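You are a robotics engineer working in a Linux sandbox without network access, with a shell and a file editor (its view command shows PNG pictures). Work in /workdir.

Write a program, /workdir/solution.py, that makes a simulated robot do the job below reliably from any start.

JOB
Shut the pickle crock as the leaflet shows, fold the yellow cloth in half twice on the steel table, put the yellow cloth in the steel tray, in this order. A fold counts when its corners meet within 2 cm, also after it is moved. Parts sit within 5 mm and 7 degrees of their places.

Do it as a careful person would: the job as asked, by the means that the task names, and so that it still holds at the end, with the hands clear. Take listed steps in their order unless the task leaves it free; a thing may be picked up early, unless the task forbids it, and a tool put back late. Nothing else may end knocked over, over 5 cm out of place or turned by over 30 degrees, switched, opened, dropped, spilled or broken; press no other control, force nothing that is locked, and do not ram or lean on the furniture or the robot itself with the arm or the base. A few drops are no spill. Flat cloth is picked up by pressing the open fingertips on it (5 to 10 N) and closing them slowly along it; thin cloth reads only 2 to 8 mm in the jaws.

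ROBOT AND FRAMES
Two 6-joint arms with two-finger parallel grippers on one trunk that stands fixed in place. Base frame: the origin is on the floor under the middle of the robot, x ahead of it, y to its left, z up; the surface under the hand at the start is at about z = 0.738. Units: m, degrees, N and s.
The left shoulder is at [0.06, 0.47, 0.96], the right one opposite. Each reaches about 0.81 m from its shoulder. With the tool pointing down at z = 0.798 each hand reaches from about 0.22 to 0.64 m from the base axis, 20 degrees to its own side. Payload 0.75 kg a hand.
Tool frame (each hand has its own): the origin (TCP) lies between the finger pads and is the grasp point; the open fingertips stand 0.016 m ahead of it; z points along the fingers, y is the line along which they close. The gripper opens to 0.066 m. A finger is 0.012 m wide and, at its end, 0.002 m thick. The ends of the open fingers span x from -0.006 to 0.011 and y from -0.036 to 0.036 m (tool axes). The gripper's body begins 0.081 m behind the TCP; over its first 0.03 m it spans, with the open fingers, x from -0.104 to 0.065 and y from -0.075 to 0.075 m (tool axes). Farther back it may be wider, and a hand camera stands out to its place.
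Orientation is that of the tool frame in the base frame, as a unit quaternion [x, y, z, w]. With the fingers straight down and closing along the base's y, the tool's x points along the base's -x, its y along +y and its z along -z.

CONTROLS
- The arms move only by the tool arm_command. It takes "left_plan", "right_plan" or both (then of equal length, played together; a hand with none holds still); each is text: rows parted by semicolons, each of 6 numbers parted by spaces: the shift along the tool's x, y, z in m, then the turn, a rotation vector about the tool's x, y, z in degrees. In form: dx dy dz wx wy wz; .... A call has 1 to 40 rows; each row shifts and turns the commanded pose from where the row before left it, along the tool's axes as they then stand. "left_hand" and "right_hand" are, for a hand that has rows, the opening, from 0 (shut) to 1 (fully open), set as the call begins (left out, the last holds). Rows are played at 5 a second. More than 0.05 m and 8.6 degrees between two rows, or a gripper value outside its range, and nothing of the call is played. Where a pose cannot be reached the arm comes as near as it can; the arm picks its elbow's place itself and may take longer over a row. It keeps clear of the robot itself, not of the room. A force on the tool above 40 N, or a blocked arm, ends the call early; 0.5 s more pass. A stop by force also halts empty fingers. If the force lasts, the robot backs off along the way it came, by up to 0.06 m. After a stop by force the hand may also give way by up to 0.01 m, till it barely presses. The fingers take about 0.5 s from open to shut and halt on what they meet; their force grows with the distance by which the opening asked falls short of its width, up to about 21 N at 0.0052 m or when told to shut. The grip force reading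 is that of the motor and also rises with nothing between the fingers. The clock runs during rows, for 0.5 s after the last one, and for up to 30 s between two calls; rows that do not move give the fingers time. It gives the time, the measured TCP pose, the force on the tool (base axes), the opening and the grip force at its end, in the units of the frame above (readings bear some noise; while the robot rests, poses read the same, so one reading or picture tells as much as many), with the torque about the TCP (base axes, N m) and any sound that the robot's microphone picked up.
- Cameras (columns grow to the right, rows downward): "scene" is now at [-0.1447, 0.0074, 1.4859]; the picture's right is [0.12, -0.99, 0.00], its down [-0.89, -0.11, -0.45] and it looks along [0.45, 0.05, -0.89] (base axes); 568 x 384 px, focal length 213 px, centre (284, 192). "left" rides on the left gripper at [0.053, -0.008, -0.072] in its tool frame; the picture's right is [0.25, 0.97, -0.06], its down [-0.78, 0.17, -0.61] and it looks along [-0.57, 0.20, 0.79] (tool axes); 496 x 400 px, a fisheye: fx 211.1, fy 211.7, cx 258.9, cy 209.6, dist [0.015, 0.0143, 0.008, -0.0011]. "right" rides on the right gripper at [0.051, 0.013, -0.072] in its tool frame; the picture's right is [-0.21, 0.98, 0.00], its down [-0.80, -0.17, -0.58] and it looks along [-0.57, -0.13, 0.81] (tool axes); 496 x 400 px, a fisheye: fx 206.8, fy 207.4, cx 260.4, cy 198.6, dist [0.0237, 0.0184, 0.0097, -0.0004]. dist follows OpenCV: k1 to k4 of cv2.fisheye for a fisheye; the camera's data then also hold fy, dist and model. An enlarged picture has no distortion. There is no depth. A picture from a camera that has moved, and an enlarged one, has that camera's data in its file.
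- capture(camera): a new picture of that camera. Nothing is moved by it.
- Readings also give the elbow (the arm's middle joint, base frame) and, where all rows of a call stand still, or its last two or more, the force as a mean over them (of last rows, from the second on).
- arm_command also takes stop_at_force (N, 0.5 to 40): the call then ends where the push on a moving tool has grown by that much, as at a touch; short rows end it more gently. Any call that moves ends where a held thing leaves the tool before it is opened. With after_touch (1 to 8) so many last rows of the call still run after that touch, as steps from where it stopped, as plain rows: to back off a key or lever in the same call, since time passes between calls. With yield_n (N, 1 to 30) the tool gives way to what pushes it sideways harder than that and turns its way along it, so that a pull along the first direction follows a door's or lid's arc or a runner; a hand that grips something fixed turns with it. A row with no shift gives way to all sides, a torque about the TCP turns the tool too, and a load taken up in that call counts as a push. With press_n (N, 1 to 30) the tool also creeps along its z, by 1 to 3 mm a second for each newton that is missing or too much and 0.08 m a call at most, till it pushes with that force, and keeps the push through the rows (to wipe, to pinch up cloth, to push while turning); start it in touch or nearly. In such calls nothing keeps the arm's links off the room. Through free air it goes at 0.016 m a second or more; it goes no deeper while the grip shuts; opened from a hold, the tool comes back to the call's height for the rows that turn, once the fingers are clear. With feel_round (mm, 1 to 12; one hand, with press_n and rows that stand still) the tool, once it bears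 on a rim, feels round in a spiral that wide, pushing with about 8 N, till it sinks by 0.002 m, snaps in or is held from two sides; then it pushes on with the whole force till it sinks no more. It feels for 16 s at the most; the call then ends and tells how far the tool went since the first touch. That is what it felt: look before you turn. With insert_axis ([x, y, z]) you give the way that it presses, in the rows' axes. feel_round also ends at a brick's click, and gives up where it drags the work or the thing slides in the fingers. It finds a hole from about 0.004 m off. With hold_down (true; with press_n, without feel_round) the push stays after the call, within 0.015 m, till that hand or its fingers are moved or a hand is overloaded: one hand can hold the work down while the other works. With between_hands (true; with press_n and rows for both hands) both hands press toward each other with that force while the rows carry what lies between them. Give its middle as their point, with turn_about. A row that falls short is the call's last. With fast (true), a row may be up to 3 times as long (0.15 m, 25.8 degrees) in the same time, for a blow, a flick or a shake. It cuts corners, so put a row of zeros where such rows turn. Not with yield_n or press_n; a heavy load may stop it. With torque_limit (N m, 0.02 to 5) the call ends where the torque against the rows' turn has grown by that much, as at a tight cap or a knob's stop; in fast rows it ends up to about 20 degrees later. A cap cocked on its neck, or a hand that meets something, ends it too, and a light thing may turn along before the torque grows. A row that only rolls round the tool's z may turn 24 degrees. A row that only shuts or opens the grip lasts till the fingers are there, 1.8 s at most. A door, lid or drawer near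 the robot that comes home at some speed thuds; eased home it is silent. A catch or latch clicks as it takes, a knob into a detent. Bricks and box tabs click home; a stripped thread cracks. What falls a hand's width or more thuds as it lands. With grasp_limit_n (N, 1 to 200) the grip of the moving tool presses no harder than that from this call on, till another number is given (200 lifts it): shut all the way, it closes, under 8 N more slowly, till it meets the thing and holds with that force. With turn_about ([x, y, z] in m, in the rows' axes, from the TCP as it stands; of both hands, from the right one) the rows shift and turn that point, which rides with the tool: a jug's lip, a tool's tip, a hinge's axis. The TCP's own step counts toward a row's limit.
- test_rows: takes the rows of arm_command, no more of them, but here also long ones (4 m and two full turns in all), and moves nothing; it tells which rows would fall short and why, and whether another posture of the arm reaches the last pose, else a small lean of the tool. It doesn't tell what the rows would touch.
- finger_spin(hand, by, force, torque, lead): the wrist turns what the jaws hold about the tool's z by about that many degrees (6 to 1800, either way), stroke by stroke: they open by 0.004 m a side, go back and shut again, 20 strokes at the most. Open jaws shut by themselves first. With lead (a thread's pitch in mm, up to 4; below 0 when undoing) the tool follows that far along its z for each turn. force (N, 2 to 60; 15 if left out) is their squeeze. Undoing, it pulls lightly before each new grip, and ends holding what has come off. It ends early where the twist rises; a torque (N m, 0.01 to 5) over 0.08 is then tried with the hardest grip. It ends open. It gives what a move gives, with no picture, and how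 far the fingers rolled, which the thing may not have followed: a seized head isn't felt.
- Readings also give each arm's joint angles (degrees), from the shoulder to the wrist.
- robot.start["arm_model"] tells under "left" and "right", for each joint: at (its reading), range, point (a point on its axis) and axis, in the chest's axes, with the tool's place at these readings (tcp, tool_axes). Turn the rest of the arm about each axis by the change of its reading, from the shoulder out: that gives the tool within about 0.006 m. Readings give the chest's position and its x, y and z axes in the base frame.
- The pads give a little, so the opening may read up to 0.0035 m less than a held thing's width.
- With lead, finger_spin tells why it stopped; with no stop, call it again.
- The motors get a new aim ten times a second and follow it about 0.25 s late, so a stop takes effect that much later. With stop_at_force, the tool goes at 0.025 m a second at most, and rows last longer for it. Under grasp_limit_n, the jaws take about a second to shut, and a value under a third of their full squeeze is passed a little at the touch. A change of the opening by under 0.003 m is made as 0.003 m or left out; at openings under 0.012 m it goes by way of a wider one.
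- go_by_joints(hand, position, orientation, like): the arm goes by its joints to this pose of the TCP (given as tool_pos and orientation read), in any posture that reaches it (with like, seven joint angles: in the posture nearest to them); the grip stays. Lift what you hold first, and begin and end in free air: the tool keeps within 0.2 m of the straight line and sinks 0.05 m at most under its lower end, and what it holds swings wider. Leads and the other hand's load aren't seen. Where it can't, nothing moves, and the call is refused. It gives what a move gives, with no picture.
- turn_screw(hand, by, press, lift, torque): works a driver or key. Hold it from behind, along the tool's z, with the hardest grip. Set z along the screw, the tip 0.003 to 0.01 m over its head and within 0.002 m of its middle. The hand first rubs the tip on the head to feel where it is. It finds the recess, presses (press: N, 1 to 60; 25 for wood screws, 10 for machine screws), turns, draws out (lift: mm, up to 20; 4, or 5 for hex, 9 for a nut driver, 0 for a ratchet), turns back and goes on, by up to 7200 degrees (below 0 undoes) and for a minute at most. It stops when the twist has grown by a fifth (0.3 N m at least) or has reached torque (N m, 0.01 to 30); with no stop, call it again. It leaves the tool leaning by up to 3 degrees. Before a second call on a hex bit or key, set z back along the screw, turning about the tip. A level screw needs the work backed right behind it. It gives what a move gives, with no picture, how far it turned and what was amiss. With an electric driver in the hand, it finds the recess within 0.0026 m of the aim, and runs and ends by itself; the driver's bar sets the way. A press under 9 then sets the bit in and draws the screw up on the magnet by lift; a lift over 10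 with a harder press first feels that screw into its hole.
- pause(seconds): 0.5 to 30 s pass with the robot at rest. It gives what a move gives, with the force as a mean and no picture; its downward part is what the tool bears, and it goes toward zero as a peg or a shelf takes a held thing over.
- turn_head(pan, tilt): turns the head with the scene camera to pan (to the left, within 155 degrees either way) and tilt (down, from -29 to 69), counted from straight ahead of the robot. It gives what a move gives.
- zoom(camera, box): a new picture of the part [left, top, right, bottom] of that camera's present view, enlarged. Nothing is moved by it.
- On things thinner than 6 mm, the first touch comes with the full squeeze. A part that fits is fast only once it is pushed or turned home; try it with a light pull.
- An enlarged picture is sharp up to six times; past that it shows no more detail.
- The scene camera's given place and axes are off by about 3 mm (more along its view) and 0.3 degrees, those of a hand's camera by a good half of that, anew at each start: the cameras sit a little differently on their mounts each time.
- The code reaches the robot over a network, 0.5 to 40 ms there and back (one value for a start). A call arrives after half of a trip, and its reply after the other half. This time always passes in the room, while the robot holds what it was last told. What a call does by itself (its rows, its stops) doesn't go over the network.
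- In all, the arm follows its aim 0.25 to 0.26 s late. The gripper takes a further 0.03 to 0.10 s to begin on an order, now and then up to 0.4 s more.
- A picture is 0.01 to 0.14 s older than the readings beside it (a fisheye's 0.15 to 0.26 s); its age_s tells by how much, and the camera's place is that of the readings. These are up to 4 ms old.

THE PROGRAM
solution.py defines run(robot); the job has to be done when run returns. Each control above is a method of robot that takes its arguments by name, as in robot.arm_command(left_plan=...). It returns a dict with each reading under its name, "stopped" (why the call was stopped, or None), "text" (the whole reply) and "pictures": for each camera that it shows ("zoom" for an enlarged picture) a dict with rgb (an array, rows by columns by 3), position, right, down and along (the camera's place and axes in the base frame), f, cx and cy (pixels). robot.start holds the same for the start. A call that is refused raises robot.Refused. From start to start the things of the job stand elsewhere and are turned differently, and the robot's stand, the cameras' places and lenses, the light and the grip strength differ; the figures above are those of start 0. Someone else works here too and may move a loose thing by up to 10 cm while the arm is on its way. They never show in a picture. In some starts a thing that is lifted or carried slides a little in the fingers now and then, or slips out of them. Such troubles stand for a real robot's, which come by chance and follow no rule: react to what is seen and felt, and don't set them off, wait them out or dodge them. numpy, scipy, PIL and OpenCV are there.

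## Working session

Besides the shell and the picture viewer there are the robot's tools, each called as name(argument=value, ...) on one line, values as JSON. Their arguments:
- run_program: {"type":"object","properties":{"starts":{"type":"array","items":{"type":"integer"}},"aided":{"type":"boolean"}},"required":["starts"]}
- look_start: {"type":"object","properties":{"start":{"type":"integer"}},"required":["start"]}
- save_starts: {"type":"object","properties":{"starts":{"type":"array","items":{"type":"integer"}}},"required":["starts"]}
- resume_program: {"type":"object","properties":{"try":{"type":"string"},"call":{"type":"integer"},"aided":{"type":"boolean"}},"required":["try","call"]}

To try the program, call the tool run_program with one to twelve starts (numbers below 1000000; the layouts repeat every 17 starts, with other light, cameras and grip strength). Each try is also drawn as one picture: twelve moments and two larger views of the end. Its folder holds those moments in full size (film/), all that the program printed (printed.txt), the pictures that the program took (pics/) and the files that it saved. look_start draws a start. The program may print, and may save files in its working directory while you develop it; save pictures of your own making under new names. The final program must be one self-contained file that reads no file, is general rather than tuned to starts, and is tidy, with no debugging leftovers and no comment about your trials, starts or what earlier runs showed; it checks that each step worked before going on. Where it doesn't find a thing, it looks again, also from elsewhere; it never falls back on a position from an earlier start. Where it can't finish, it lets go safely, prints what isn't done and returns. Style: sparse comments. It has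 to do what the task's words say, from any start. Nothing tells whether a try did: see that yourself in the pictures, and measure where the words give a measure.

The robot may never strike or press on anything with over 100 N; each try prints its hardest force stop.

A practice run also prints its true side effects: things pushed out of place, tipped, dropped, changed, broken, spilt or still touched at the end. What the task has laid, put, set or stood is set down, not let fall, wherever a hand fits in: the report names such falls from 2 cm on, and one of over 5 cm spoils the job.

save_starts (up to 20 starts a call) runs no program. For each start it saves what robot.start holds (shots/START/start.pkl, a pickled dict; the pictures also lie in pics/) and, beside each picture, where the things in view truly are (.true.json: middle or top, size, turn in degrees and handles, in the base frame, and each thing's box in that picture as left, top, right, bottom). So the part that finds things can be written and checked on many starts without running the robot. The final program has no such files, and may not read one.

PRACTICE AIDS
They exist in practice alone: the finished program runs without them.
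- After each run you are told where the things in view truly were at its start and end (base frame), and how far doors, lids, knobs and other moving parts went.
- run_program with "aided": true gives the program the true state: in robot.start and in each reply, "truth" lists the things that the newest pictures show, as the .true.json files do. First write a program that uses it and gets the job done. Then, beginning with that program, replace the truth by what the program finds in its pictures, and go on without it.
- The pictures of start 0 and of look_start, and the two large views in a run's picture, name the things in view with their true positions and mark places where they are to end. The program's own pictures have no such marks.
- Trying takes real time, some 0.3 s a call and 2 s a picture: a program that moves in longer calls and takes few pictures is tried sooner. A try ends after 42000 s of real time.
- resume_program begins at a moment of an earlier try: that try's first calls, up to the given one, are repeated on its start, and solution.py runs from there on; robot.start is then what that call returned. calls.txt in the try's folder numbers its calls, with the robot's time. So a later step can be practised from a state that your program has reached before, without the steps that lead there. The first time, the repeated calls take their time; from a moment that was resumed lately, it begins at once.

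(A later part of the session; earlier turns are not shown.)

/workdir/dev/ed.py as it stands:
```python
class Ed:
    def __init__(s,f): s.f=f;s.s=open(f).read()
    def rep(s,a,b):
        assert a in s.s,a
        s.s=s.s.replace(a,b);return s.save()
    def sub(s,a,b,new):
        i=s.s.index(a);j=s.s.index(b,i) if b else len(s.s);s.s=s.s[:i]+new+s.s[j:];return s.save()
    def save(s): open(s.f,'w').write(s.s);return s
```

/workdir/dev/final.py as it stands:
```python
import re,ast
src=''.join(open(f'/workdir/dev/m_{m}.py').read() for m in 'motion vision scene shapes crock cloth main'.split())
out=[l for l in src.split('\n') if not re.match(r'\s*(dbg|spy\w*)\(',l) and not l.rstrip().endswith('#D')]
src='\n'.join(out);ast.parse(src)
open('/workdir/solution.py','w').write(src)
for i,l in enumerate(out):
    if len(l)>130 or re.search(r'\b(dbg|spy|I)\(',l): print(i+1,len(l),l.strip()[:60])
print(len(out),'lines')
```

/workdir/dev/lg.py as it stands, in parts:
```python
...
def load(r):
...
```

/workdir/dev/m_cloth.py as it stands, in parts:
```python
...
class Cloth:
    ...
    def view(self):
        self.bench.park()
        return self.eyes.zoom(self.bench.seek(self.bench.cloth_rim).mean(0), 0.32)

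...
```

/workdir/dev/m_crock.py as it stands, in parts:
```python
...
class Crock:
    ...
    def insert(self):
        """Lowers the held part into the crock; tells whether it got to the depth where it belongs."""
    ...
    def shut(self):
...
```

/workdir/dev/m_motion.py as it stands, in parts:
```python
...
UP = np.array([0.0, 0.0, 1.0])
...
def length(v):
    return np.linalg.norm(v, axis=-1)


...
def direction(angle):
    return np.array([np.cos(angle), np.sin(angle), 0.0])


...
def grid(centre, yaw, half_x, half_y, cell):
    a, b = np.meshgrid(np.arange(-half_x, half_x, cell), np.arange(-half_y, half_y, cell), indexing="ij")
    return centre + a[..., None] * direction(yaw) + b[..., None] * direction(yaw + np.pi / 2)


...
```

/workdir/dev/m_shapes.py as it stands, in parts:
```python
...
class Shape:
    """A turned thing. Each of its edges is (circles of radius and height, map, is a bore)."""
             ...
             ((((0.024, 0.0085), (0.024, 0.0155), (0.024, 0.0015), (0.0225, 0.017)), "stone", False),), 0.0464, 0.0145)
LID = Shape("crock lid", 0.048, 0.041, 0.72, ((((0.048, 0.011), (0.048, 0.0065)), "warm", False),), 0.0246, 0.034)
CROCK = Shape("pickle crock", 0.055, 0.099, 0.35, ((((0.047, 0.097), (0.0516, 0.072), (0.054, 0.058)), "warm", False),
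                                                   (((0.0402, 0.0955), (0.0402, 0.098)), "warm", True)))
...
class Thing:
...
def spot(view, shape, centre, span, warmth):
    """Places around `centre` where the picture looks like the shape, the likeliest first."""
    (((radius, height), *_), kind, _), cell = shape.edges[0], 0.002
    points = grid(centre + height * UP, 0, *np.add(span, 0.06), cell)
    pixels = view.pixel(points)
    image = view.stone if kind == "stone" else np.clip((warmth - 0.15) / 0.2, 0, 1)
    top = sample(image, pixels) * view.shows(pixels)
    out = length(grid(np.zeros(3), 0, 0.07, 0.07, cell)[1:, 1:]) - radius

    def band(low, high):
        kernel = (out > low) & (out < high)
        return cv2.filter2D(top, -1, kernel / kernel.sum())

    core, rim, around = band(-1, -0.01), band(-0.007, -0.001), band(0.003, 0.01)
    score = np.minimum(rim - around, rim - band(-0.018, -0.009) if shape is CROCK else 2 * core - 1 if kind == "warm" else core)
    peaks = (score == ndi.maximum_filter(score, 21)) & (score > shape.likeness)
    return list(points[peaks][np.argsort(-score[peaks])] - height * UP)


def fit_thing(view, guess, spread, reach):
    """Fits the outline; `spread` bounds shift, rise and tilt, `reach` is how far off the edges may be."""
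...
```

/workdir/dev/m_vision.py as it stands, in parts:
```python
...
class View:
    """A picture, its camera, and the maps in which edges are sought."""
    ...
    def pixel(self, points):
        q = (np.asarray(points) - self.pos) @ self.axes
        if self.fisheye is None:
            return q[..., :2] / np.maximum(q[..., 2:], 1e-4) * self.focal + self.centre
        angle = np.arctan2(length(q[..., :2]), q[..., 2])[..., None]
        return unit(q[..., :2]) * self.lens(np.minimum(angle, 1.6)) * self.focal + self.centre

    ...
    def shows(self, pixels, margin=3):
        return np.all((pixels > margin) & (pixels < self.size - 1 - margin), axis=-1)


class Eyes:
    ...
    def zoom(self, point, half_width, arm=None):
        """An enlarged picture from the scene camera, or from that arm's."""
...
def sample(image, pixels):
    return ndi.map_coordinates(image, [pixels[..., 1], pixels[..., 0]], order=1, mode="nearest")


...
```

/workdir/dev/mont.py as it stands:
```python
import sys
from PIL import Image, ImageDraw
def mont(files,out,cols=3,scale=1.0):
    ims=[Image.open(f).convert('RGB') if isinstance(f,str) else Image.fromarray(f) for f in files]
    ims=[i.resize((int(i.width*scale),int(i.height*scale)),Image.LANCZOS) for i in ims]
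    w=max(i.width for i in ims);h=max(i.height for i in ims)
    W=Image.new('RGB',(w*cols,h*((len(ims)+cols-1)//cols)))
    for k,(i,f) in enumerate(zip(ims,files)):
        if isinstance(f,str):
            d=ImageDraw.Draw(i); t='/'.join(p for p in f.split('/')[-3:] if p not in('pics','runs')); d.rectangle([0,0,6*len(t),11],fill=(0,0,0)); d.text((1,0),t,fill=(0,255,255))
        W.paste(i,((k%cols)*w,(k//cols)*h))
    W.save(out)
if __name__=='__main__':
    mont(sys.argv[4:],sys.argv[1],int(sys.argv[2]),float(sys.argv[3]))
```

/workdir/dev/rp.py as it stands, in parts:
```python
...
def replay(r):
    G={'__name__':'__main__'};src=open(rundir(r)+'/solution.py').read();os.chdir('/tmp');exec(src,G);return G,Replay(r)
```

View /workdir/v/a.png

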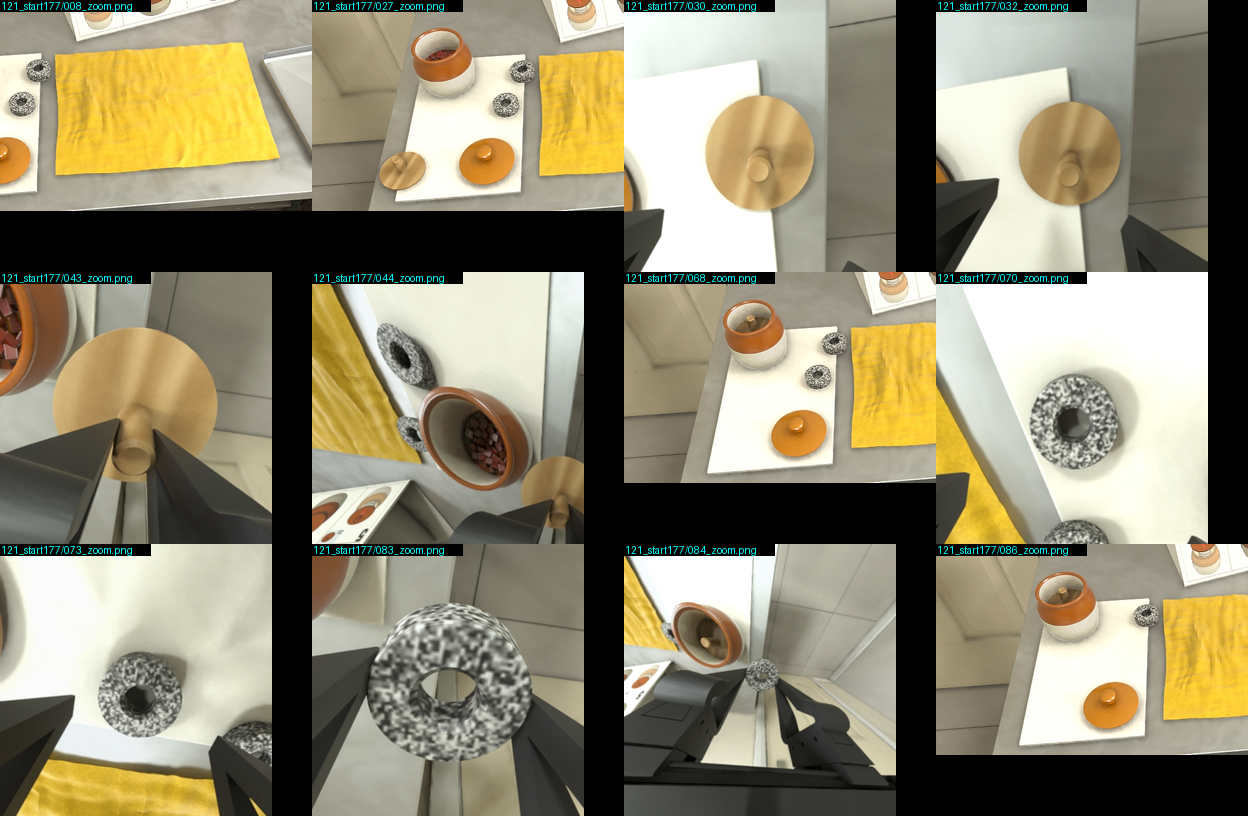

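```bash
cd /workdir/dev && cat m_vision.py; grep -n "def warmth" -A14 m_scene.py; cat ../runs/121_start177/pics/084_zoom.json; sed -n 60,70p ../runs/121_start177/calls.txt | cut -c1-200
```

```text
# ---------------------------------------------------------------- pictures

LEAST_STEP = {"light": 0.04, "line": 0.03, "warm": 0.07, "yellow": 0.1, "stone": 0.15}


class View:
    """A picture, its camera, and the maps in which edges are sought."""

    def __init__(self, picture, distance=0.25):
        self.rgb = picture["rgb"]
        self.given = (np.array(picture["position"], float),
                      Rot.from_matrix(np.transpose([picture[k] for k in ("right", "down", "along")])))
        self.pos, self.axes = self.given[0], self.given[1].as_matrix()
        self.focal = np.array([picture["f"], picture.get("fy", picture["f"])])
        self.centre = np.array([picture["cx"], picture["cy"]]) - 0.5
        self.fisheye = picture.get("dist") if picture.get("model") == "fisheye" else None
        self.size = np.array(self.rgb.shape[1::-1])
        self.scale = picture["f"] / distance
        soft = cv2.GaussianBlur(self.rgb.astype(np.float32), (0, 0), 0.8)
        red, green, blue = np.moveaxis(soft, 2, 0)
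        self.dark = (soft.max(2) < 0.27 * np.percentile(soft.max(2), 90)).astype(np.float32)
        self.light = np.log(soft.mean(2) + 15)
        self.warm = 2 * (red - blue) / (red + blue + 30)
        self.yellow = 2 * (np.minimum(red, green) - blue) / (green + blue + 30)
        self.ruddy = (red - green) / np.maximum(red - blue, 10)

    @cached_property
    def stone(self):
        """About 1 where the picture is speckled, 0 on plain faces, steps and thin lines."""
        def disc(width):
            return cv2.getStructuringElement(cv2.MORPH_ELLIPSE, (2 * round(width * self.scale / 2) + 3,) * 2)

        grain = disc(0.0035)
        speckle = cv2.morphologyEx(self.light, cv2.MORPH_CLOSE, grain) - cv2.morphologyEx(self.light, cv2.MORPH_OPEN, grain)
        speckle = cv2.morphologyEx(cv2.morphologyEx(speckle, cv2.MORPH_CLOSE, grain), cv2.MORPH_OPEN, disc(0.007))
        return cv2.GaussianBlur(np.clip(speckle / 0.25 - 0.4, 0, 1), (0, 0), 1.0)

    def remount(self, shift):
        self.given = self.given[0] + self.given[1].apply(shift), self.given[1]

    def correct(self, about, twist):
        turn = Rot.from_rotvec(twist[3:])
        self.pos, self.axes = about + twist[:3] + turn.apply(self.given[0] - about), (turn * self.given[1]).as_matrix()

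    def lens(self, angle):
        return angle * (1 + sum(k * angle ** (2 * i + 2) for i, k in enumerate(self.fisheye)))

    def pixel(self, points):
        q = (np.asarray(points) - self.pos) @ self.axes
        if self.fisheye is None:
            return q[..., :2] / np.maximum(q[..., 2:], 1e-4) * self.focal + self.centre
        angle = np.arctan2(length(q[..., :2]), q[..., 2])[..., None]
        return unit(q[..., :2]) * self.lens(np.minimum(angle, 1.6)) * self.focal + self.centre

    def ray(self, pixels):
        m = (np.asarray(pixels, float) - self.centre) / self.focal
        return unit(np.concatenate([m, np.ones_like(m[..., :1])], -1)) @ self.axes.T

    def point(self, pixels, z):
        d = self.ray(pixels)
        return self.pos + d * (z - self.pos[2]) / np.minimum(d[..., 2:], -1e-3)

    def shows(self, pixels, margin=3):
        return np.all((pixels > margin) & (pixels < self.size - 1 - margin), axis=-1)


class Eyes:
    """Takes pictures of places given in the base frame."""

    def __init__(self, robot, body):
        self.robot = robot
        self.scene = View(robot.start["pictures"]["scene"])
        self.riding, self.mount = {}, {arm: np.zeros(3) for arm in body.arms}
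        for arm in body.arms:
            view = self.riding[arm] = View(robot.start["pictures"][arm.name])
            view.pos, view.axes = arm.rot.inv().apply(view.pos - arm.pos), arm.rot.inv().as_matrix() @ view.axes

    def capture(self, camera):
        return View(self.robot.capture(camera=camera)["pictures"][camera])

    def find_mount(self, arm, views):
        """Finds how far off its given place a hand's camera sits, from where these pictures show the open fingertips."""
        camera, light, steps = self.riding[arm], np.mean([view.light for view in views], 0), np.arange(-0.006, 0.006, 0.0001)

        def rim(point, out):
            line = point + np.outer(steps, out)
            return line[ndi.gaussian_filter1d(sample(light, camera.pixel(line)), 4, order=1).argmax()]

        faces = np.array([rim([0.002, side * FULL_OPENING / 2, TIP], [0, -side, 0]) for side in (-1, 1)])
        corner = np.mean([rim(face * [1, 1.05, 1] + [0.005, 0, 0], [1, 0, 0]) for face in faces], 0)
        place = [0.008, 0, TIP] + (camera.pos - corner) * FULL_OPENING / length(faces[1] - faces[0])
        self.mount[arm] = np.clip(place - camera.pos, -0.004, 0.004) @ camera.axes
        dbg('mount', I(10 * (place - camera.pos)))
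        for view in views:
            view.remount(self.mount[arm])

    def turn_head(self, pan, tilt):
        self.robot.turn_head(pan=pan, tilt=tilt)
        self.robot.pause(seconds=0.5)
        self.scene = self.capture("scene")

    def zoom(self, point, half_width, arm=None):
        """An enlarged picture from the scene camera, or from that arm's."""
        camera = self.riding[arm] if arm else self.scene
        point = arm.rot.inv().apply(point - arm.pos) if arm else point
        distance = length(point - camera.pos) if arm else (point - camera.pos) @ camera.axes[:, 2]
        half = np.minimum(camera.focal * half_width / distance * [1, 1 if arm else 0.676], camera.size / 2)
        middle = np.clip(camera.pixel(point), half, camera.size - half)
        reply = self.robot.zoom(camera=arm.name if arm else "scene", box=[int(v) for v in (*middle - half, *middle + half)])
        view = View(reply["pictures"]["zoom"], distance)
        if arm:
            view.remount(self.mount[arm])
            view.correct(arm.reading[0], arm.error_basis(*arm.reading) @ arm.errors)
        return view


def sample(image, pixels):
    return ndi.map_coordinates(image, [pixels[..., 1], pixels[..., 0]], order=1, mode="nearest")


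def polygon_edge(corners, count=30):
    """Points and tangents along a polygon that runs counter-clockwise."""
    sides = np.roll(corners, -1, 0) - corners
    share = np.linspace(0.06, 0.94, count)[None, :, None]
    return (corners[:, None] + share * sides[:, None]).reshape(-1, 3), np.repeat(unit(sides), count, 0)


def round_edge(view, foot, axis, profile, hole=False, count=60):
    """The outline of a turned shape, or of a bore, given as circles of (radius, height)."""
    angle = np.linspace(0, 2 * np.pi, count, endpoint=False)[:, None]
    first = unit(np.cross([0, 1, 0], axis))
    out = np.cos(angle) * first + np.sin(angle) * np.cross(axis, first)
    (radii, heights), eye, sign = np.transpose(profile), view.pos - foot, -1 if hole else 1
    best = (sign * (radii - (out @ eye)[:, None]) / (eye @ axis - heights)).argmax(1)
    return foot + radii[best, None] * out + heights[best, None] * axis, sign * np.cross(axis, out)


def edge_normals(view, points, tangents):
    at = view.pixel(points)
    along = unit(view.pixel(points + 1e-4 * tangents) - at)
    return at, along[..., ::-1] * [-1, 1]


def find_edges(view, points, tangents, kind, reach):
    """For each model point the strongest fall of a map across the edge: pixels, normals, validity."""
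    at, normal = edge_normals(view, points, tangents)
    steps = np.arange(-reach - 1, reach + 2.0)
    line = at[:, None] + steps[None, :, None] * normal[:, None]
    profile = sample(getattr(view, "light" if kind == "line" else kind), line)
    fall = profile[:, :-2] - profile[:, 2:]
    fall = abs(fall) if kind == "line" else fall
    best = fall.argmax(1)
    good = (best > 0) & (best < 2 * reach)
    best = np.clip(best, 1, 2 * reach - 1)
    a, b, c = (fall[np.arange(len(best)), best + k] for k in (-1, 0, 1))
    hit = at + (best - reach + np.clip(0.5 * (a - c) / (a - 2 * b + c - 1e-9), -1, 1))[:, None] * normal
    good &= (b > LEAST_STEP[kind]) & view.shows(hit) & (sample(view.dark, hit + 4 * normal) < 0.5)
    return hit, normal, good


def edge_misses(view, points, found):
    hit, normal, good = found
    return ((view.pixel(points) - hit) * normal).sum(1)[good]


def robust(miss, scale):
    return np.sign(miss) * np.sqrt(np.log1p((miss / scale) ** 2))


def fit_edges(views, model, guess, spread, reaches=(10, 6, 3, 3), start=None):
    """Fits model(x, view) -> [(points, tangents, map)]; returns x and the share of points that agree."""
    guess, spread = np.array(guess, float), np.array(spread, float)
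    x = guess if start is None else start
    for reach in reaches:
        found = [[find_edges(v, *edge, reach) for edge in model(x, v)] for v in views]

        def misses(x):
            return np.concatenate([edge_misses(v, edge[0], f) for v, fs in zip(views, found)
                                   for edge, f in zip(model(x, v), fs)])

        scaled = least_squares(lambda s: np.r_[robust(misses(guess + s * spread), reach / 4), s],
                               (x - guess) / spread, max_nfev=10).x
        x = guess + scaled * spread
    return x, np.sum(abs(misses(x)) < reach / 2) / sum(len(f[2]) for fs in found for f in fs)


def find_rectangle(view, centre, span, size, signed, avoid):
    """The best place and yaw for a level rectangle's outline near `centre`."""
    cell, best = 0.003, (-np.inf, None, None)
    half = np.round(np.array(size[:2]) / cell / 2).astype(int)
    light = ndi.grey_closing(view.light, 9) if signed else view.light
    for yaw in np.radians(np.arange(-45, 45.1, 1.5)):
        points = grid(centre, yaw, *span, cell)
        pixels = view.pixel(points)
        top = sample(light, pixels)
        plain = view.shows(pixels) & (sample(avoid, pixels) < 0.5)
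        score = 0
        for axis in (0, 1):
            slope = np.gradient(top, axis=axis) * plain
            for side in (-1, 1):
                edge = np.clip(-side * slope, -0.03, 0.03) if signed else np.minimum(abs(slope), 0.08)
                edge = ndi.uniform_filter1d(edge, int(1.8 * half[1 - axis]), 1 - axis, mode="constant")
                edge = ndi.shift(edge, -side * half[axis] * np.eye(2)[axis], order=0)
                score = score + np.sqrt(np.maximum(ndi.maximum_filter1d(edge, 3, axis) + 0.3 * edge, 0))
        at = np.unravel_index(score.argmax(), score.shape)
        if score[at] > best[0]:
            best = (score[at], points[at], yaw)
    return best[1:]
71:    def warmth(self, view):
72-        """How much warmer than the bare board and table each pixel looks; every camera has a cast of its own."""
73-        pixels = view.pixel(grid(self.board + 0.1 * direction(self.board_yaw), self.board_yaw, 0.28, 0.125, 0.005))
74-        bare = sample(view.warm, pixels)[view.shows(pixels) & (sample(view.dark, pixels) < 0.5)]
75-        return view.warm - (np.percentile(bare, 25) if bare.size else 0)
76-
77-    def off_board(self, points):
78-        return outside(points, self.board, self.board_yaw, BOARD)
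79-
80-    def fit_tray(self, centre, yaw):
81-        """The tray's place and yaw, and the share of its rim that shows there."""
82-        rim = self.table + TRAY[2]
83-        x, share = fit_edges([self.eyes.zoom(at_height(centre, rim), 0.23)],
84-                             lambda x, view: [(*polygon_edge(box_corners(at_height(x, rim), x[2], TRAY)), "line")],
85-                             [*centre[:2], yaw], [0.03, 0.03, 0.1], (6, 4, 4))
{"position": [0.5253, 0.4351, 0.9647], "right": [-0.1448, 0.9894, -0.0127], "down": [0.8148, 0.1264, 0.5659], "along": [0.5614, 0.0716, -0.8244], "f": 115.6, "cx": 247.8, "cy": 247.8, "age_s": 0.212}60 79.1 s zoom
61 81.5 s arm_command
62 84.0 s arm_command
63 84.9 s arm_command
64 86.1 s arm_command
65 87.6 s arm_command
66 89.1 s arm_command
67 94.0 s arm_command
68 94.0 s zoom
69 94.1 s zoom
70 96.7 s arm_command
```

```bash
cd /workdir/dev && cat > a110.py <<'E'
import sys,json,glob,numpy as np,cv2
sys.path.insert(0,'/workdir');from solution import *
from PIL import Image
from mont import mont
def ld(f,d):
    p=json.load(open(f[:-3]+'json'));p['rgb']=np.array(Image.open(f).convert('RGB'));return View(p,d)
def scores(view,shape,centre,span,warmth):
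    (((radius, height), *_), kind, _), cell = shape.edges[0], 0.002
    points = grid(centre + height * UP, 0, *np.add(span, 0.06), cell)
    pixels = view.pixel(points)
    image = np.clip((warmth - 0.15) / 0.2, 0, 1)
    top = sample(image, pixels) * view.shows(pixels)
    out = length(grid(np.zeros(3), 0, 0.07, 0.07, cell)[1:, 1:]) - radius
    def band(low, high):
        kernel = (out > low) & (out < high)
        return cv2.filter2D(top, -1, kernel / kernel.sum())
    core, rim, around,inn = band(-1, -0.01), band(-0.007, -0.001), band(0.003, 0.01),band(-0.018, -0.009)
    s=np.minimum(rim-around,rim-inn);k=np.unravel_index(s.argmax(),s.shape)
    return np.round([s[k],rim[k],around[k],inn[k]],2),((points[k]-centre)[:2]*1000).round()
if __name__=='__main__':
  ims=[]
  for s,c,b,by in((177,[.555,.336,.742],[.456,.285,.742],5),(176,[.566,.339,.751],[.468,.287,.751],6)):
    c=np.array(c);b=np.array(b);by=np.radians(by);n=0
    for f in sorted(glob.glob(f'/workdir/runs/121_start{s}/pics/*zoom.png')):
        j=json.load(open(f[:-3]+'json'))
        if j['f']<450 and j['position'][2]<1.02 and length(np.array(j['position'])-c-[0,0,.1])<.22:
            v=ld(f,length(np.array(j['position'])-c-[0,0,.097]))
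            px=v.pixel(grid(b+.1*direction(by),by,.28,.125,.005));bare=sample(v.warm,px)[v.shows(px)&(sample(v.dark,px)<.5)];w=v.warm-np.percentile(bare,25)
            print(f[-26:],j['f'],np.percentile(bare,25).round(2),*scores(v,CROCK,c,(.02,.02),w));n+=1
            if n<4 and s==177: ims+=[v.rgb,cv2.applyColorMap((np.clip(w,0,1)*255).astype(np.uint8),cv2.COLORMAP_JET)[...,::-1].copy()]
  mont(ims[:4],'/workdir/v/a.png',4,.6)
E
python a110.py
```

```text
start177/pics/043_zoom.png 441.2 0.05 [0.08 0.24 0.16 0.15] [-4.  4.]
start177/pics/044_zoom.png 207.4 0.05 [0.47 0.93 0.24 0.47] [-6.  6.]
start177/pics/073_zoom.png 417.3 0.02 [0. 0. 0. 0.] [-80. -80.]
start177/pics/084_zoom.png 115.6 0.02 [0.28 0.95 0.26 0.66] [-6.  6.]
start177/pics/113_zoom.png 115.6 0.01 [0.27 0.95 0.26 0.68] [-6.  6.]
start177/pics/118_zoom.png 298.3 0.07 [0. 0. 0. 0.] [-80. -80.]
start177/pics/121_zoom.png 317.8 0.05 [0.15 0.3  0.15 0.15] [ 78. -22.]
start177/pics/157_zoom.png 115.6 0.02 [0.28 0.95 0.28 0.67] [-6.  6.]
start177/pics/184_zoom.png 115.6 0.02 [0.28 0.94 0.28 0.66] [-6.  6.]
start177/pics/189_zoom.png 301.1 0.07 [0. 0. 0. 0.] [-80. -80.]
start177/pics/191_zoom.png 320.8 0.05 [0.15 0.34 0.2  0.19] [78. 46.]
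start177/pics/222_zoom.png 402.4 0.0 [0. 0. 0. 0.] [-80. -80.]
start177/pics/232_zoom.png 115.6 0.02 [0.29 0.94 0.29 0.65] [-6.  6.]
start177/pics/256_zoom.png 115.6 0.02 [0.29 0.95 0.29 0.66] [-6.  6.]
start177/pics/260_zoom.png 298.3 0.06 [0. 0. 0. 0.] [-80. -80.]
start177/pics/263_zoom.png 320.8 0.05 [0.14 0.35 0.21 0.21] [78. 46.]
start176/pics/046_zoom.png 414.5 0.08 [0.12 0.3  0.18 0.18] [ 2. 10.]
start176/pics/047_zoom.png 202.2 0.09 [0.3  0.87 0.23 0.57] [ 2. 16.]
start176/pics/077_zoom.png 342.3 0.11 [0. 0. 0. 0.] [-80. -80.]
start176/pics/095_zoom.png 375.0 0.11 [0. 0. 0. 0.] [-80. -80.]
start176/pics/106_zoom.png 191.5 0.11 [0.18 0.4  0.23 0.19] [ -2. -80.]
start176/pics/136_zoom.png 192.0 0.1 [0.21 0.82 0.14 0.61] [ 0. 18.]
start176/pics/158_zoom.png 335.7 0.11 [0. 0. 0. 0.] [-80. -80.]
start176/pics/168_zoom.png 187.7 0.11 [0.35 0.7  0.29 0.35] [-2.  8.]
start176/pics/195_zoom.png 335.4 0.09 [0.18 0.4  0.21 0.22] [ 2. 12.]
start176/pics/196_zoom.png 205.7 0.09 [0.3  0.87 0.25 0.57] [ 4. 18.]
start176/pics/203_zoom.png 335.9 0.09 [0.16 0.37 0.22 0.21] [ 2. 12.]
start176/pics/204_zoom.png 200.4 0.09 [0.28 0.85 0.19 0.57] [ 2. 18.]
```

View /workdir/v/a.png

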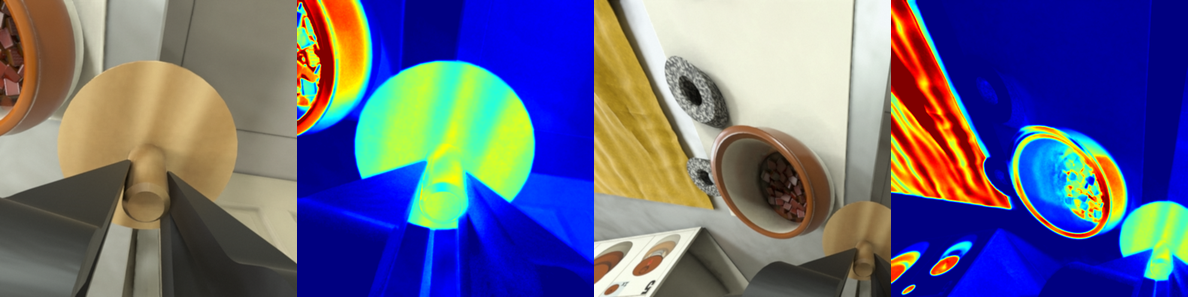

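```bash
cd /workdir/dev; cat lg.py rec.py; sed -n 1,19p x.py; grep -l "measure rock" ../runs/*/dbg.txt | sed 's/.*runs.//; s/_start.*//' | sort -n | uniq -c | tr -s ' \n' ' '; grep -l -i replay *.py | tr '\n' ' '; nproc
```

```text
import pickle,glob,json,numpy as np
from PIL import Image
def rundir(r):
    r=str(r)
    if '_' in r: a,b=r.split('_'); return sorted(glob.glob(f'/workdir/runs/{int(a):03d}_*{b}'),key=len)[0]
    return sorted(glob.glob(f'/workdir/runs/{int(r):03d}_*'))[0]
def load(r):
    L={};f=open(rundir(r)+'/log.pkl','rb')
    files=sorted(glob.glob(rundir(r)+'/pics/*.png'),key=lambda p:int(p.split('/')[-1].split('_')[0]))
    files=[p for p in files if not p.split('/')[-1].startswith('000')]
    while 1:
        try: n,name,kw,q=pickle.load(f)
        except EOFError: return L
        if n>0 and name!='note':
            for c,p in q['pictures'].items():
                p['file']=files.pop(0) if files else None
        L[n]=(name,kw,q)
def pic(L,n):
    p=dict(next(iter(L[n][2]['pictures'].values())))
    p['rgb']=np.array(Image.open(p['file']).convert('RGB'));return p

np.set_printoptions(precision=1,suppress=True,linewidth=220)
class _Rec:
    def __init__(s, robot):
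        s._r = robot; s.start = robot.start; s.Refused = robot.Refused; s.n = 0; s.T = {}; _G['r'] = s
        s.f = open('log.pkl', 'wb'); s._dump('start', {}, robot.start)
    def _dump(s, name, kw, r):
        import pickle
        q = dict(r); q['pictures'] = {c: {k: v for k, v in p.items() if k != 'rgb'} for c, p in r.get('pictures', {}).items()}
        pickle.dump((s.n, name, kw, q), s.f); s.f.flush(); s.last = r
        for t in r.get('truth') or []: s.T[t['name']] = t
    def __getattr__(s, name):
        def call(**kw):
            r = getattr(s._r, name)(**kw)
            s.n += 1; s._dump(name, kw, r)
            if r.get('stopped') or 'out of reach' in r.get('text', ''): dbg('STOP', r.get('stopped') or [l for l in r['text'].split('\n') if 'reach' in l])
            return r
        return call
_G = {}
_DBG = open('dbg.txt', 'w')
def dbg(*a):
    print(_G['r'].n, *a, file=_DBG, flush=True)

import traceback
class X:
    def __init__(s,robot):
        _G['x']=s;s.r=_Rec(robot)
        if robot.start['clock']>5:
            import pickle,base64;q=s.r.start
            s.sid,(V,cal),aims,q['arm_model'],T=pickle.loads(base64.b64decode(_STATES))[q['clock']]
            s.r.T={t['name']:t for t in T}
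            q['pictures']={c:s.r.capture(camera=c)['pictures'][c] for c in ('scene',)+HANDS};s.B=Bench(s.r);vars(s.B).update(V)
            for a,c,(p,R) in zip(s.B.body.arms,cal,aims): a.calibration=c;a.trim();a.aim=p,Rot.from_quat(R)
        else: s.sid=_sid(robot);s.B=Bench(s.r);s.B.survey()
        s.var=s.sid//17;s.b=s.B.body;s.z=s.B.table;s.c=Cloth(s.B)
        s.off=s.B.board-s.r.T['crock work board']['centre']-[0,0,.004];s.B.crock=s.off+s.r.T['pickle crock']['centre']
    def corners(s): return np.array(s.r.T['yellow cloth']['own_corners'])+s.off
    def look(s):
        s.B.eyes.zoom(np.array(s.r.T['yellow cloth']['centre'])+[0,0,.02],.3);return s.corners()
    def miss(s,tag,pairs,*a):
        C=s.corners();dbg(tag,*[((C[i]-C[j])[:2]*1000).round().astype(int) for i,j in pairs],(C[:,2]*1000-s.z*1000).astype(int),s.r.T['yellow cloth']['lies_open'],'max',I(length(level(C-C[:,None])).max()),I(length(C-C[:,None]).max()),*a)
 1 043 2 044 4 046 3 047 3 048 12 060 1 061 4 079 12 080 11 088 12 089 10 093 12 096 12 112 12 117 12 120 a100.py a15.py a16.py a70.py a99.py env.py rp.py st.py 2
```

```bash
cd /workdir/dev && cat env.py rp.py; cat a99.py
```

```text
import sys,os,time
from lg import *; from mont import mont; from survey import things
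np.set_printoptions(precision=1,suppress=True,linewidth=200)
for _f in os.environ.get('MODS','m_motion m_vision m_scene').split():
    if os.path.exists(f'/workdir/dev/{_f}.py'): exec(compile(open(f'/workdir/dev/{_f}.py').read(),f'/workdir/dev/{_f}.py','exec'))
S10=[1,2,6,9,10,12,13,14,16,17,21,22]
def show(V,sets,scale=1):
    im=cv2.resize(V.rgb,None,fx=scale,fy=scale)
    for U,col in sets:
        for u in np.reshape(U,(-1,2)):
            if np.all(abs(u)<5000): cv2.circle(im,tuple((((u+.5)*scale-.5)*16).astype(int)),12,col,-1,cv2.LINE_AA,4)
    return im
def gray(a,lo,hi): return np.repeat((np.clip((a-lo)/(hi-lo),0,1)*255).astype(np.uint8)[...,None],3,2)
def dbg(*a): print(*a)
class Replay:
    """answers calls from a log, in order"""
    Refused=KeyError
    def __init__(s,r):
        s.L=load(r);s.n=0;s.start=dict(s.L[0][2]);s.start['pictures']={c:dict(p,rgb=np.array(Image.open(rundir(r)+f'/pics/000_{c}.png').convert('RGB'))) for c,p in s.start['pictures'].items()}
    def __getattr__(s,name):
        def call(**kw):
            s.n+=1;nm,k,q=s.L[s.n];assert nm==name,(s.n,nm,name)
            return dict(q,pictures={c:pic(s.L,s.n) for c in q['pictures']})
        return call

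if os.path.exists('/workdir/v/a.png'): os.remove('/workdir/v/a.png')

def calibrated(r):
    """Bench after survey, replayed; B.view(n,dist) gives the corrected hand zoom of call n"""
    R=Replay(r);B=Bench(R);B.survey();L=R.L
    def view(n,dist=.15):
        a=B.body.left if L[n][1]['camera']=='left' else B.body.right
        a.read(L[max(k for k in range(n) if 'left_tool_pos' in L[k][2])][2])
        V=View(pic(L,n),dist);V.correct(a.reading[0],a.error_basis(*a.reading)@a.errors);return V
    def true(n,name):
        for k in range(n,-1,-1):
            c=[t for t in L[k][2].get('truth') or [] if t['name']==name]
            if c: return c
    B.view,B.L,B.true=view,L,true;B.off=B.board-true(22,'crock work board')[0]['centre']-[0,0,.004]
    return B

def offline(r):
    """Bench and Cloth without a robot; table height from the truth"""
    L=load(r);B=Bench.__new__(Bench);B.body=B.eyes=None;B.L=L
    B.learn_colours(View(pic(L,min(n for n in L if L[n][0]=='zoom'))))
    T={t['name']:t for n in range(8) for t in L[n][2].get('truth') or []}
    B.table=T['crock work board']['centre'][2]-.004
    c=Cloth.__new__(Cloth);c.bench=B;c.folds=0;return B,c
# offline replay of a logged try: G,robot=replay('112_start118')
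from lg import *
import os
class Replay:
    Refused=type('Refused',(Exception,),{})
    def __init__(s,r):
        s.L=load(r);s.n=0;s.start=s.L[0][2]
        for c,p in s.start['pictures'].items(): p['rgb']=np.array(Image.open(rundir(r)+f'/pics/000_{c}.png').convert('RGB'))
    def __getattr__(s,name):
        def call(**kw):
            s.n+=1;assert s.L[s.n][0]==name,(s.n,name);q=s.L[s.n][2]
            for p in q['pictures'].values(): p['rgb']=np.array(Image.open(p['file']).convert('RGB'))
            return q
        return call
def replay(r):
    G={'__name__':'__main__'};src=open(rundir(r)+'/solution.py').read();os.chdir('/tmp');exec(src,G);return G,Replay(r)
from rp import *
G,r=replay('112_start118');globals().update({k:v for k,v in G.items() if k[0]!='_'})
old=Crock.plan_grasp
def pg(self,thing):
    res=old(self,thing)
    if thing.foot[0]>.7:
        need=self.lean_for(self.places[CROCK][0]);A=[]
        for turn,lean in product(np.radians(np.arange(-135,136,15)),need+np.radians(np.arange(-20,50,4))):
            rot=swing(UP,thing.axis)*attitude(self.arm.bearing(thing.foot)+turn,lean);pos=thing.at(thing.shape.grip_height+0.002*abs(lean))-rot.apply(PAD);g=self.gaps(pos,rot,thing.foot)
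            if len(g)>1: A.append((g[1:].min(),round(turn,2),round(lean,2),I(g)))
        print(r.n,I(thing.foot[2]-self.bench.table),I(self.places[CROCK][0])[:2],res is not None,len(A),*max(A,key=lambda a:a[0])[1:])
    return res
Crock.plan_grasp=pg
x=X(r);Crock(x.B).shut()
```

```bash
cd /workdir/dev && mkdir -p /tmp/sp && cat > a111.py <<'E'
# dumps the top-down maps of every spot() call of a logged try
import sys,pickle
from rp import *
name=sys.argv[1];G,r=replay(name);out=[];old=G['spot']
def spot(view,shape,centre,span,*w):
    res=old(view,shape,centre,span,*w)
    (((radius,height),*_),kind,_)=shape.edges[0]
    P=G['grid'](centre+height*G['UP'],0,*np.add(span,.06),.002);px=view.pixel(P)
    x=G['_G']['x'];T=[(t['name'],np.array(t['centre'])+x.off) for t in x.r.last.get('truth') or []]
    m=view.stone if kind=='stone' else w[0]
    out.append(dict(n=r.n,shape=shape.name,span=span,origin=P[0,0],centre=centre,top=(G['sample'](m,px)*view.shows(px)).astype(np.float16),T=T,scene=view.pos[2]>1.3,res=res,radius=radius))
    return res
G['spot']=spot
try: x=G['X'](r);G['Crock'](x.B).shut()
except BaseException as e: print(name,r.n,repr(e)[:60])
pickle.dump(out,open(f'/tmp/sp/{name}.pkl','wb'))
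E
time (ls ../runs | grep -E "^(080|088|089|093|096|112|117|120)_" | OMP_NUM_THREADS=1 timeout 560 xargs -P2 -n1 python a111.py 2>&1 | tail -8); ls /tmp/sp | wc -l; grep -n "^def grid" -A6 m_motion.py
```

```text
120_start167 24 KeyError('centre')
120_start168 24 KeyError('centre')
120_start169 24 KeyError('centre')
120_start170 24 KeyError('centre')
120_start171 24 KeyError('centre')
120_start172 24 KeyError('centre')
120_start173 24 KeyError('centre')
120_start174 24 KeyError('centre')
94
83:def grid(centre, yaw, half_x, half_y, cell):
84-    a, b = np.meshgrid(np.arange(-half_x, half_x, cell), np.arange(-half_y, half_y, cell), indexing="ij")
85-    return centre + a[..., None] * direction(yaw) + b[..., None] * direction(yaw + np.pi / 2)
86-
87-
88-def box_corners(centre, yaw, size):
89-    return np.array([centre + direction(yaw) * size[0] * a / 2 + direction(yaw + np.pi / 2) * size[1] * b / 2
real	4m5.017s
user	7m48.886s
sys	0m10.981s
```

```bash
cd /workdir/dev && sed -i "s/or \[\]\]$/or [] if 'centre' in t]/" a111.py && python a111.py 120_start167 && (ls ../runs | grep -E "^(080|088|089|093|096|112|117|120)_" | OMP_NUM_THREADS=1 xargs -P2 -n1 python a111.py 2>&1 | tail -8); du -sh /tmp/sp
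```

```text
Trying again: stopped in row 5 (left hand): the held thing left the tool; the commanded pose is now the measured one
Trying again: the stone ring has moved
Trying again: the wooden disc has moved
Trying again: stopped in row 5 (left hand): the held thing left the tool; the commanded pose is now the measured one
Trying again: stopped in row 5 (left hand): the held thing left the tool; the commanded pose is now the measured one
Trying again: the hand cannot get at the stone ring
Trying again: stopped in row 1 (left hand): the held thing left the tool; the commanded pose is now the measured one
Trying again: the stone ring has moved
Trying again: the stone ring is not well in the fingers
299M	/tmp/sp
```

```bash
cd /workdir/dev && cat > a112.py <<'E'
import pickle,glob,numpy as np,cv2,sys
from scipy import ndimage as ndi
np.set_printoptions(precision=2,suppress=True,linewidth=200)
a=np.arange(-.07,.07,.002)[1:];R=np.hypot(*np.meshgrid(a,a))
def bands(top,radius):
    def band(l,h):
        k=((R-radius>l)&(R-radius<h)).astype(np.float32);return cv2.filter2D(top,-1,k/k.sum())
    return band(-1,-.01),band(-.007,-.001),band(.003,.01),band(-.018,-.009)
def sc(d,lo,w):
    t=d['top'].astype(np.float32);n=d['shape']
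    core,rim,ar,inn=bands(t if 'ring' in n else np.clip((t-lo)/w,0,1),d['radius'])
    return np.minimum(rim-ar,rim-inn if n=='pickle crock' else core if 'ring' in n else 2*core-1)
def ev(d,s):
    X=d['origin'][0]+.002*np.arange(s.shape[0])[:,None];Y=d['origin'][1]+.002*np.arange(s.shape[1])[None]
    near=np.zeros(s.shape,bool);best=[]
    for n,c in d['T']:
        if n==d['shape'].replace('shut','pickle'):
            m=np.hypot(X-c[0],Y-c[1])<.012;near|=np.hypot(X-c[0],Y-c[1])<.03
            if m.any() and (c[2]<d['centre'][2]+.035 or 'crock'==n[-5:]): best.append(s[m].max())
    return (max(best),s[~near].max()) if best else None
D=[dict(d,f=f[8:-4]) for f in sorted(glob.glob('/tmp/sp/*.pkl')) for d in pickle.load(open(f,'rb'))]
if __name__=='__main__':
  for shape in('pickle crock','wooden disc','stone ring','crock lid'):
    for scene in(0,1):
        for ramp in([(.15,.2),(.2,.3),(.25,.3),(.3,.2),(.3,.3),(.35,.2),(.4,.2)] if shape=='pickle crock' else [(.15,.2)]):
            A=[(e,d) for d in D if d['shape']==shape and d['scene']==scene and (scene or d['span'][0]<.03) for e in [ev(d,sc(d,*ramp))] if e]
            E=np.array([e for e,_ in A]);k=E[:,0].argsort()[:2]
            print(shape,scene,ramp,len(E),'true',np.percentile(E[:,0],[0,1,5,50]),'false',np.percentile(E[:,1],[50,95,100]),'gap',np.percentile(E[:,0]-E[:,1],[0,2]),[A[i][1]['f']+':%d'%A[i][1]['n'] for i in k])
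E
python a112.py
```

```text
pickle crock 0 (0.15, 0.2) 296 true [0.3  0.37 0.43 0.59] false [0.16 0.2  0.26] gap [0.13 0.23] ['096_start17:37', '096_start17:65']
pickle crock 0 (0.2, 0.3) 296 true [0.44 0.48 0.52 0.63] false [0.16 0.2  0.27] gap [0.28 0.32] ['096_start17:37', '117_start132:101']
pickle crock 0 (0.25, 0.3) 296 true [0.4  0.45 0.51 0.62] false [0.16 0.2  0.26] gap [0.21 0.31] ['117_start132:101', '120_start170:94']
pickle crock 0 (0.3, 0.2) 296 true [0.41 0.47 0.52 0.63] false [0.16 0.2  0.27] gap [0.23 0.32] ['117_start132:101', '120_start170:94']
pickle crock 0 (0.3, 0.3) 296 true [0.31 0.39 0.45 0.6 ] false [0.16 0.2  0.25] gap [0.13 0.27] ['117_start132:101', '120_start170:94']
pickle crock 0 (0.35, 0.2) 296 true [0.33 0.4  0.46 0.61] false [0.16 0.2  0.25] gap [0.14 0.26] ['117_start132:101', '120_start170:94']
pickle crock 0 (0.4, 0.2) 296 true [0.23 0.32 0.39 0.57] false [0.15 0.21 0.25] gap [0.05 0.2 ] ['117_start132:101', '120_start170:94']
pickle crock 1 (0.15, 0.2) 357 true [0.51 0.54 0.57 0.6 ] false [0.1  0.16 0.17] gap [0.37 0.43] ['089_start10:111', '089_start10:84']
pickle crock 1 (0.2, 0.3) 357 true [0.44 0.47 0.5  0.56] false [0.09 0.17 0.18] gap [0.34 0.38] ['117_start132:88', '117_start132:115']
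pickle crock 1 (0.25, 0.3) 357 true [0.35 0.41 0.45 0.53] false [0.08 0.18 0.18] gap [0.27 0.33] ['117_start132:88', '117_start132:115']
pickle crock 1 (0.3, 0.2) 357 true [0.38 0.43 0.46 0.53] false [0.09 0.17 0.18] gap [0.28 0.34] ['117_start132:88', '117_start132:115']
pickle crock 1 (0.3, 0.3) 357 true [0.25 0.32 0.39 0.49] false [0.08 0.18 0.19] gap [0.17 0.27] ['117_start132:88', '117_start132:115']
pickle crock 1 (0.35, 0.2) 357 true [0.28 0.35 0.41 0.5 ] false [0.08 0.18 0.19] gap [0.19 0.28] ['117_start132:88', '117_start132:115']
pickle crock 1 (0.4, 0.2) 357 true [0.14 0.24 0.33 0.46] false [0.08 0.18 0.2 ] gap [0.08 0.19] ['117_start132:88', '117_start132:115']
wooden disc 0 (0.15, 0.2) 152 true [0.03 0.34 0.98 1.  ] false [0.1  0.42 1.  ] gap [-0.95  0.53] ['117_start131:28', '089_start8:28']
wooden disc 1 (0.15, 0.2) 76 true [0.85 0.85 0.98 1.  ] false [0.45 0.49 0.54] gap [0.4  0.41] ['089_start6:24', '112_start125:24']
stone ring 0 (0.15, 0.2) 413 true [0.11 0.2  0.59 0.68] false [0.15 0.2  0.86] gap [-0.74  0.37] ['117_start129:63', '120_start163:62']
stone ring 1 (0.15, 0.2) 255 true [0.34 0.4  0.47 0.71] false [0.18 0.47 0.54] gap [0.   0.08] ['089_start11:85', '112_start116:84']
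crock lid 0 (0.15, 0.2) 150 true [0.25 0.62 0.9  0.94] false [0.15 0.17 0.45] gap [-0.2   0.73] ['112_start116:116', '112_start115:120']
crock lid 1 (0.15, 0.2) 366 true [0.99 0.99 0.99 1.  ] false [0.47 0.62 0.65] gap [0.34 0.37] ['112_start115:24', '112_start115:59']
```

```bash
cd /workdir/dev && python - <<'E'
from ed import Ed
e=Ed('m_shapes.py')
e.sub("    image = view.stone if kind","    peaks = ",'''    out = length(grid(np.zeros(3), 0, 0.07, 0.07, cell)[1:, 1:]) - radius
    bands = [(out > low) & (out < high) for low, high in ((-1, -0.01), (-0.018, -0.009), (-0.007, -0.001), (0.003, 0.01))]

    def likeness(least_warmth):
        image = view.stone if kind == "stone" else np.clip((warmth - least_warmth) / 0.2, 0, 1)
        top = sample(image, pixels) * view.shows(pixels)
        core, inside, rim, around = (cv2.filter2D(top, -1, band / band.sum()) for band in bands)
        return np.minimum(rim - around, rim - inside if shape is CROCK else 2 * core - 1 if kind == "warm" else core)

    # The crock's inner wall looks more or less warm itself, depending on the light.
    score = np.max([likeness(least) for least in ((0.15, 0.3, 0.45) if shape is CROCK else (0.15,))], 0)
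''')
e.rep('CROCK = Shape("pickle crock", 0.055, 0.099, 0.35,','CROCK = Shape("pickle crock", 0.055, 0.099, 0.32,')
import re,glob,numpy as np,collections
S=collections.defaultdict(list)
for f in glob.glob('/workdir/runs/*/dbg.txt'):
    if int(f.split('/')[3][:3])<80: continue
    for l in open(f):
        m=re.match(r'\d+ (measure|held) (.{4}) \[.*?\] tilt \[.*?\] \S+ (\S+)',l)
        if m: S[m.group(1,2)].append(float(m.group(3)))
        m=re.match(r'\d+ shut \[.*?\] (\S+) (\S+)',l)
        if m: S['shut1'].append(float(m.group(1)));S['shut2'].append(float(m.group(2)))
        m=re.match(r'\d+ out \S+ (\S+)$',l)
        if m: S['tray'].append(float(m.group(1)))
for k,v in S.items(): print(k,len(v),np.percentile(v,[0,1,5,50]).round(2))
E
python final.py; cat > a113.py <<'E'
from a110 import *
for s,c,b,by,ns in((177,[.555,.336,.742],[.456,.285,.742],5,(44,84,113)),(176,[.566,.339,.751],[.468,.287,.751],6,(47,106,136,168,196,204))):
    c=np.array(c);b=np.array(b);by=np.radians(by)
    for n in ns:
        f=f'/workdir/runs/121_start{s}/pics/{n:03d}_zoom.png';j=json.load(open(f[:-3]+'json'));v=ld(f,length(np.array(j['position'])-c-[0,0,.097]))
        px=v.pixel(grid(b+.1*direction(by),by,.28,.125,.005));bare=sample(v.warm,px)[v.shows(px)&(sample(v.dark,px)<.5)];w=v.warm-np.percentile(bare,25)
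        r=spot(v,CROCK,c,(.02,.02),w);print(s,n,[((p-c)*1000).round() for p in r],[round(fit_thing(v,Thing(CROCK,p,UP),(.01,.003,.003),.01)[1],2) for p in r[:1]])
mont([f'/workdir/runs/121_start176/pics/{n:03d}_zoom.png' for n in(47,106,136,196)],'/workdir/v/a.png',4,.5)
E
python a113.py
```

```text
1450 lines
177 44 [array([-6.,  6.,  0.])] [np.float64(0.82)]
177 84 [array([-6.,  4.,  0.])] [np.float64(0.89)]
177 113 [array([-6.,  4.,  0.])] [np.float64(0.88)]
176 47 [array([ 2., 16.,  0.])] [np.float64(0.71)]
176 106 [array([ 0., 14.,  0.])] [np.float64(0.36)]
176 136 [] []
176 168 [array([-2., 12.,  0.])] [np.float64(0.4)]
176 196 [array([ 4., 18.,  0.])] [np.float64(0.66)]
176 204 [array([ 2., 18.,  0.])] [np.float64(0.45)]Traceback (most recent call last):
  File "<stdin>", line 24, in <module>
ValueError: could not convert string to float: '['
```

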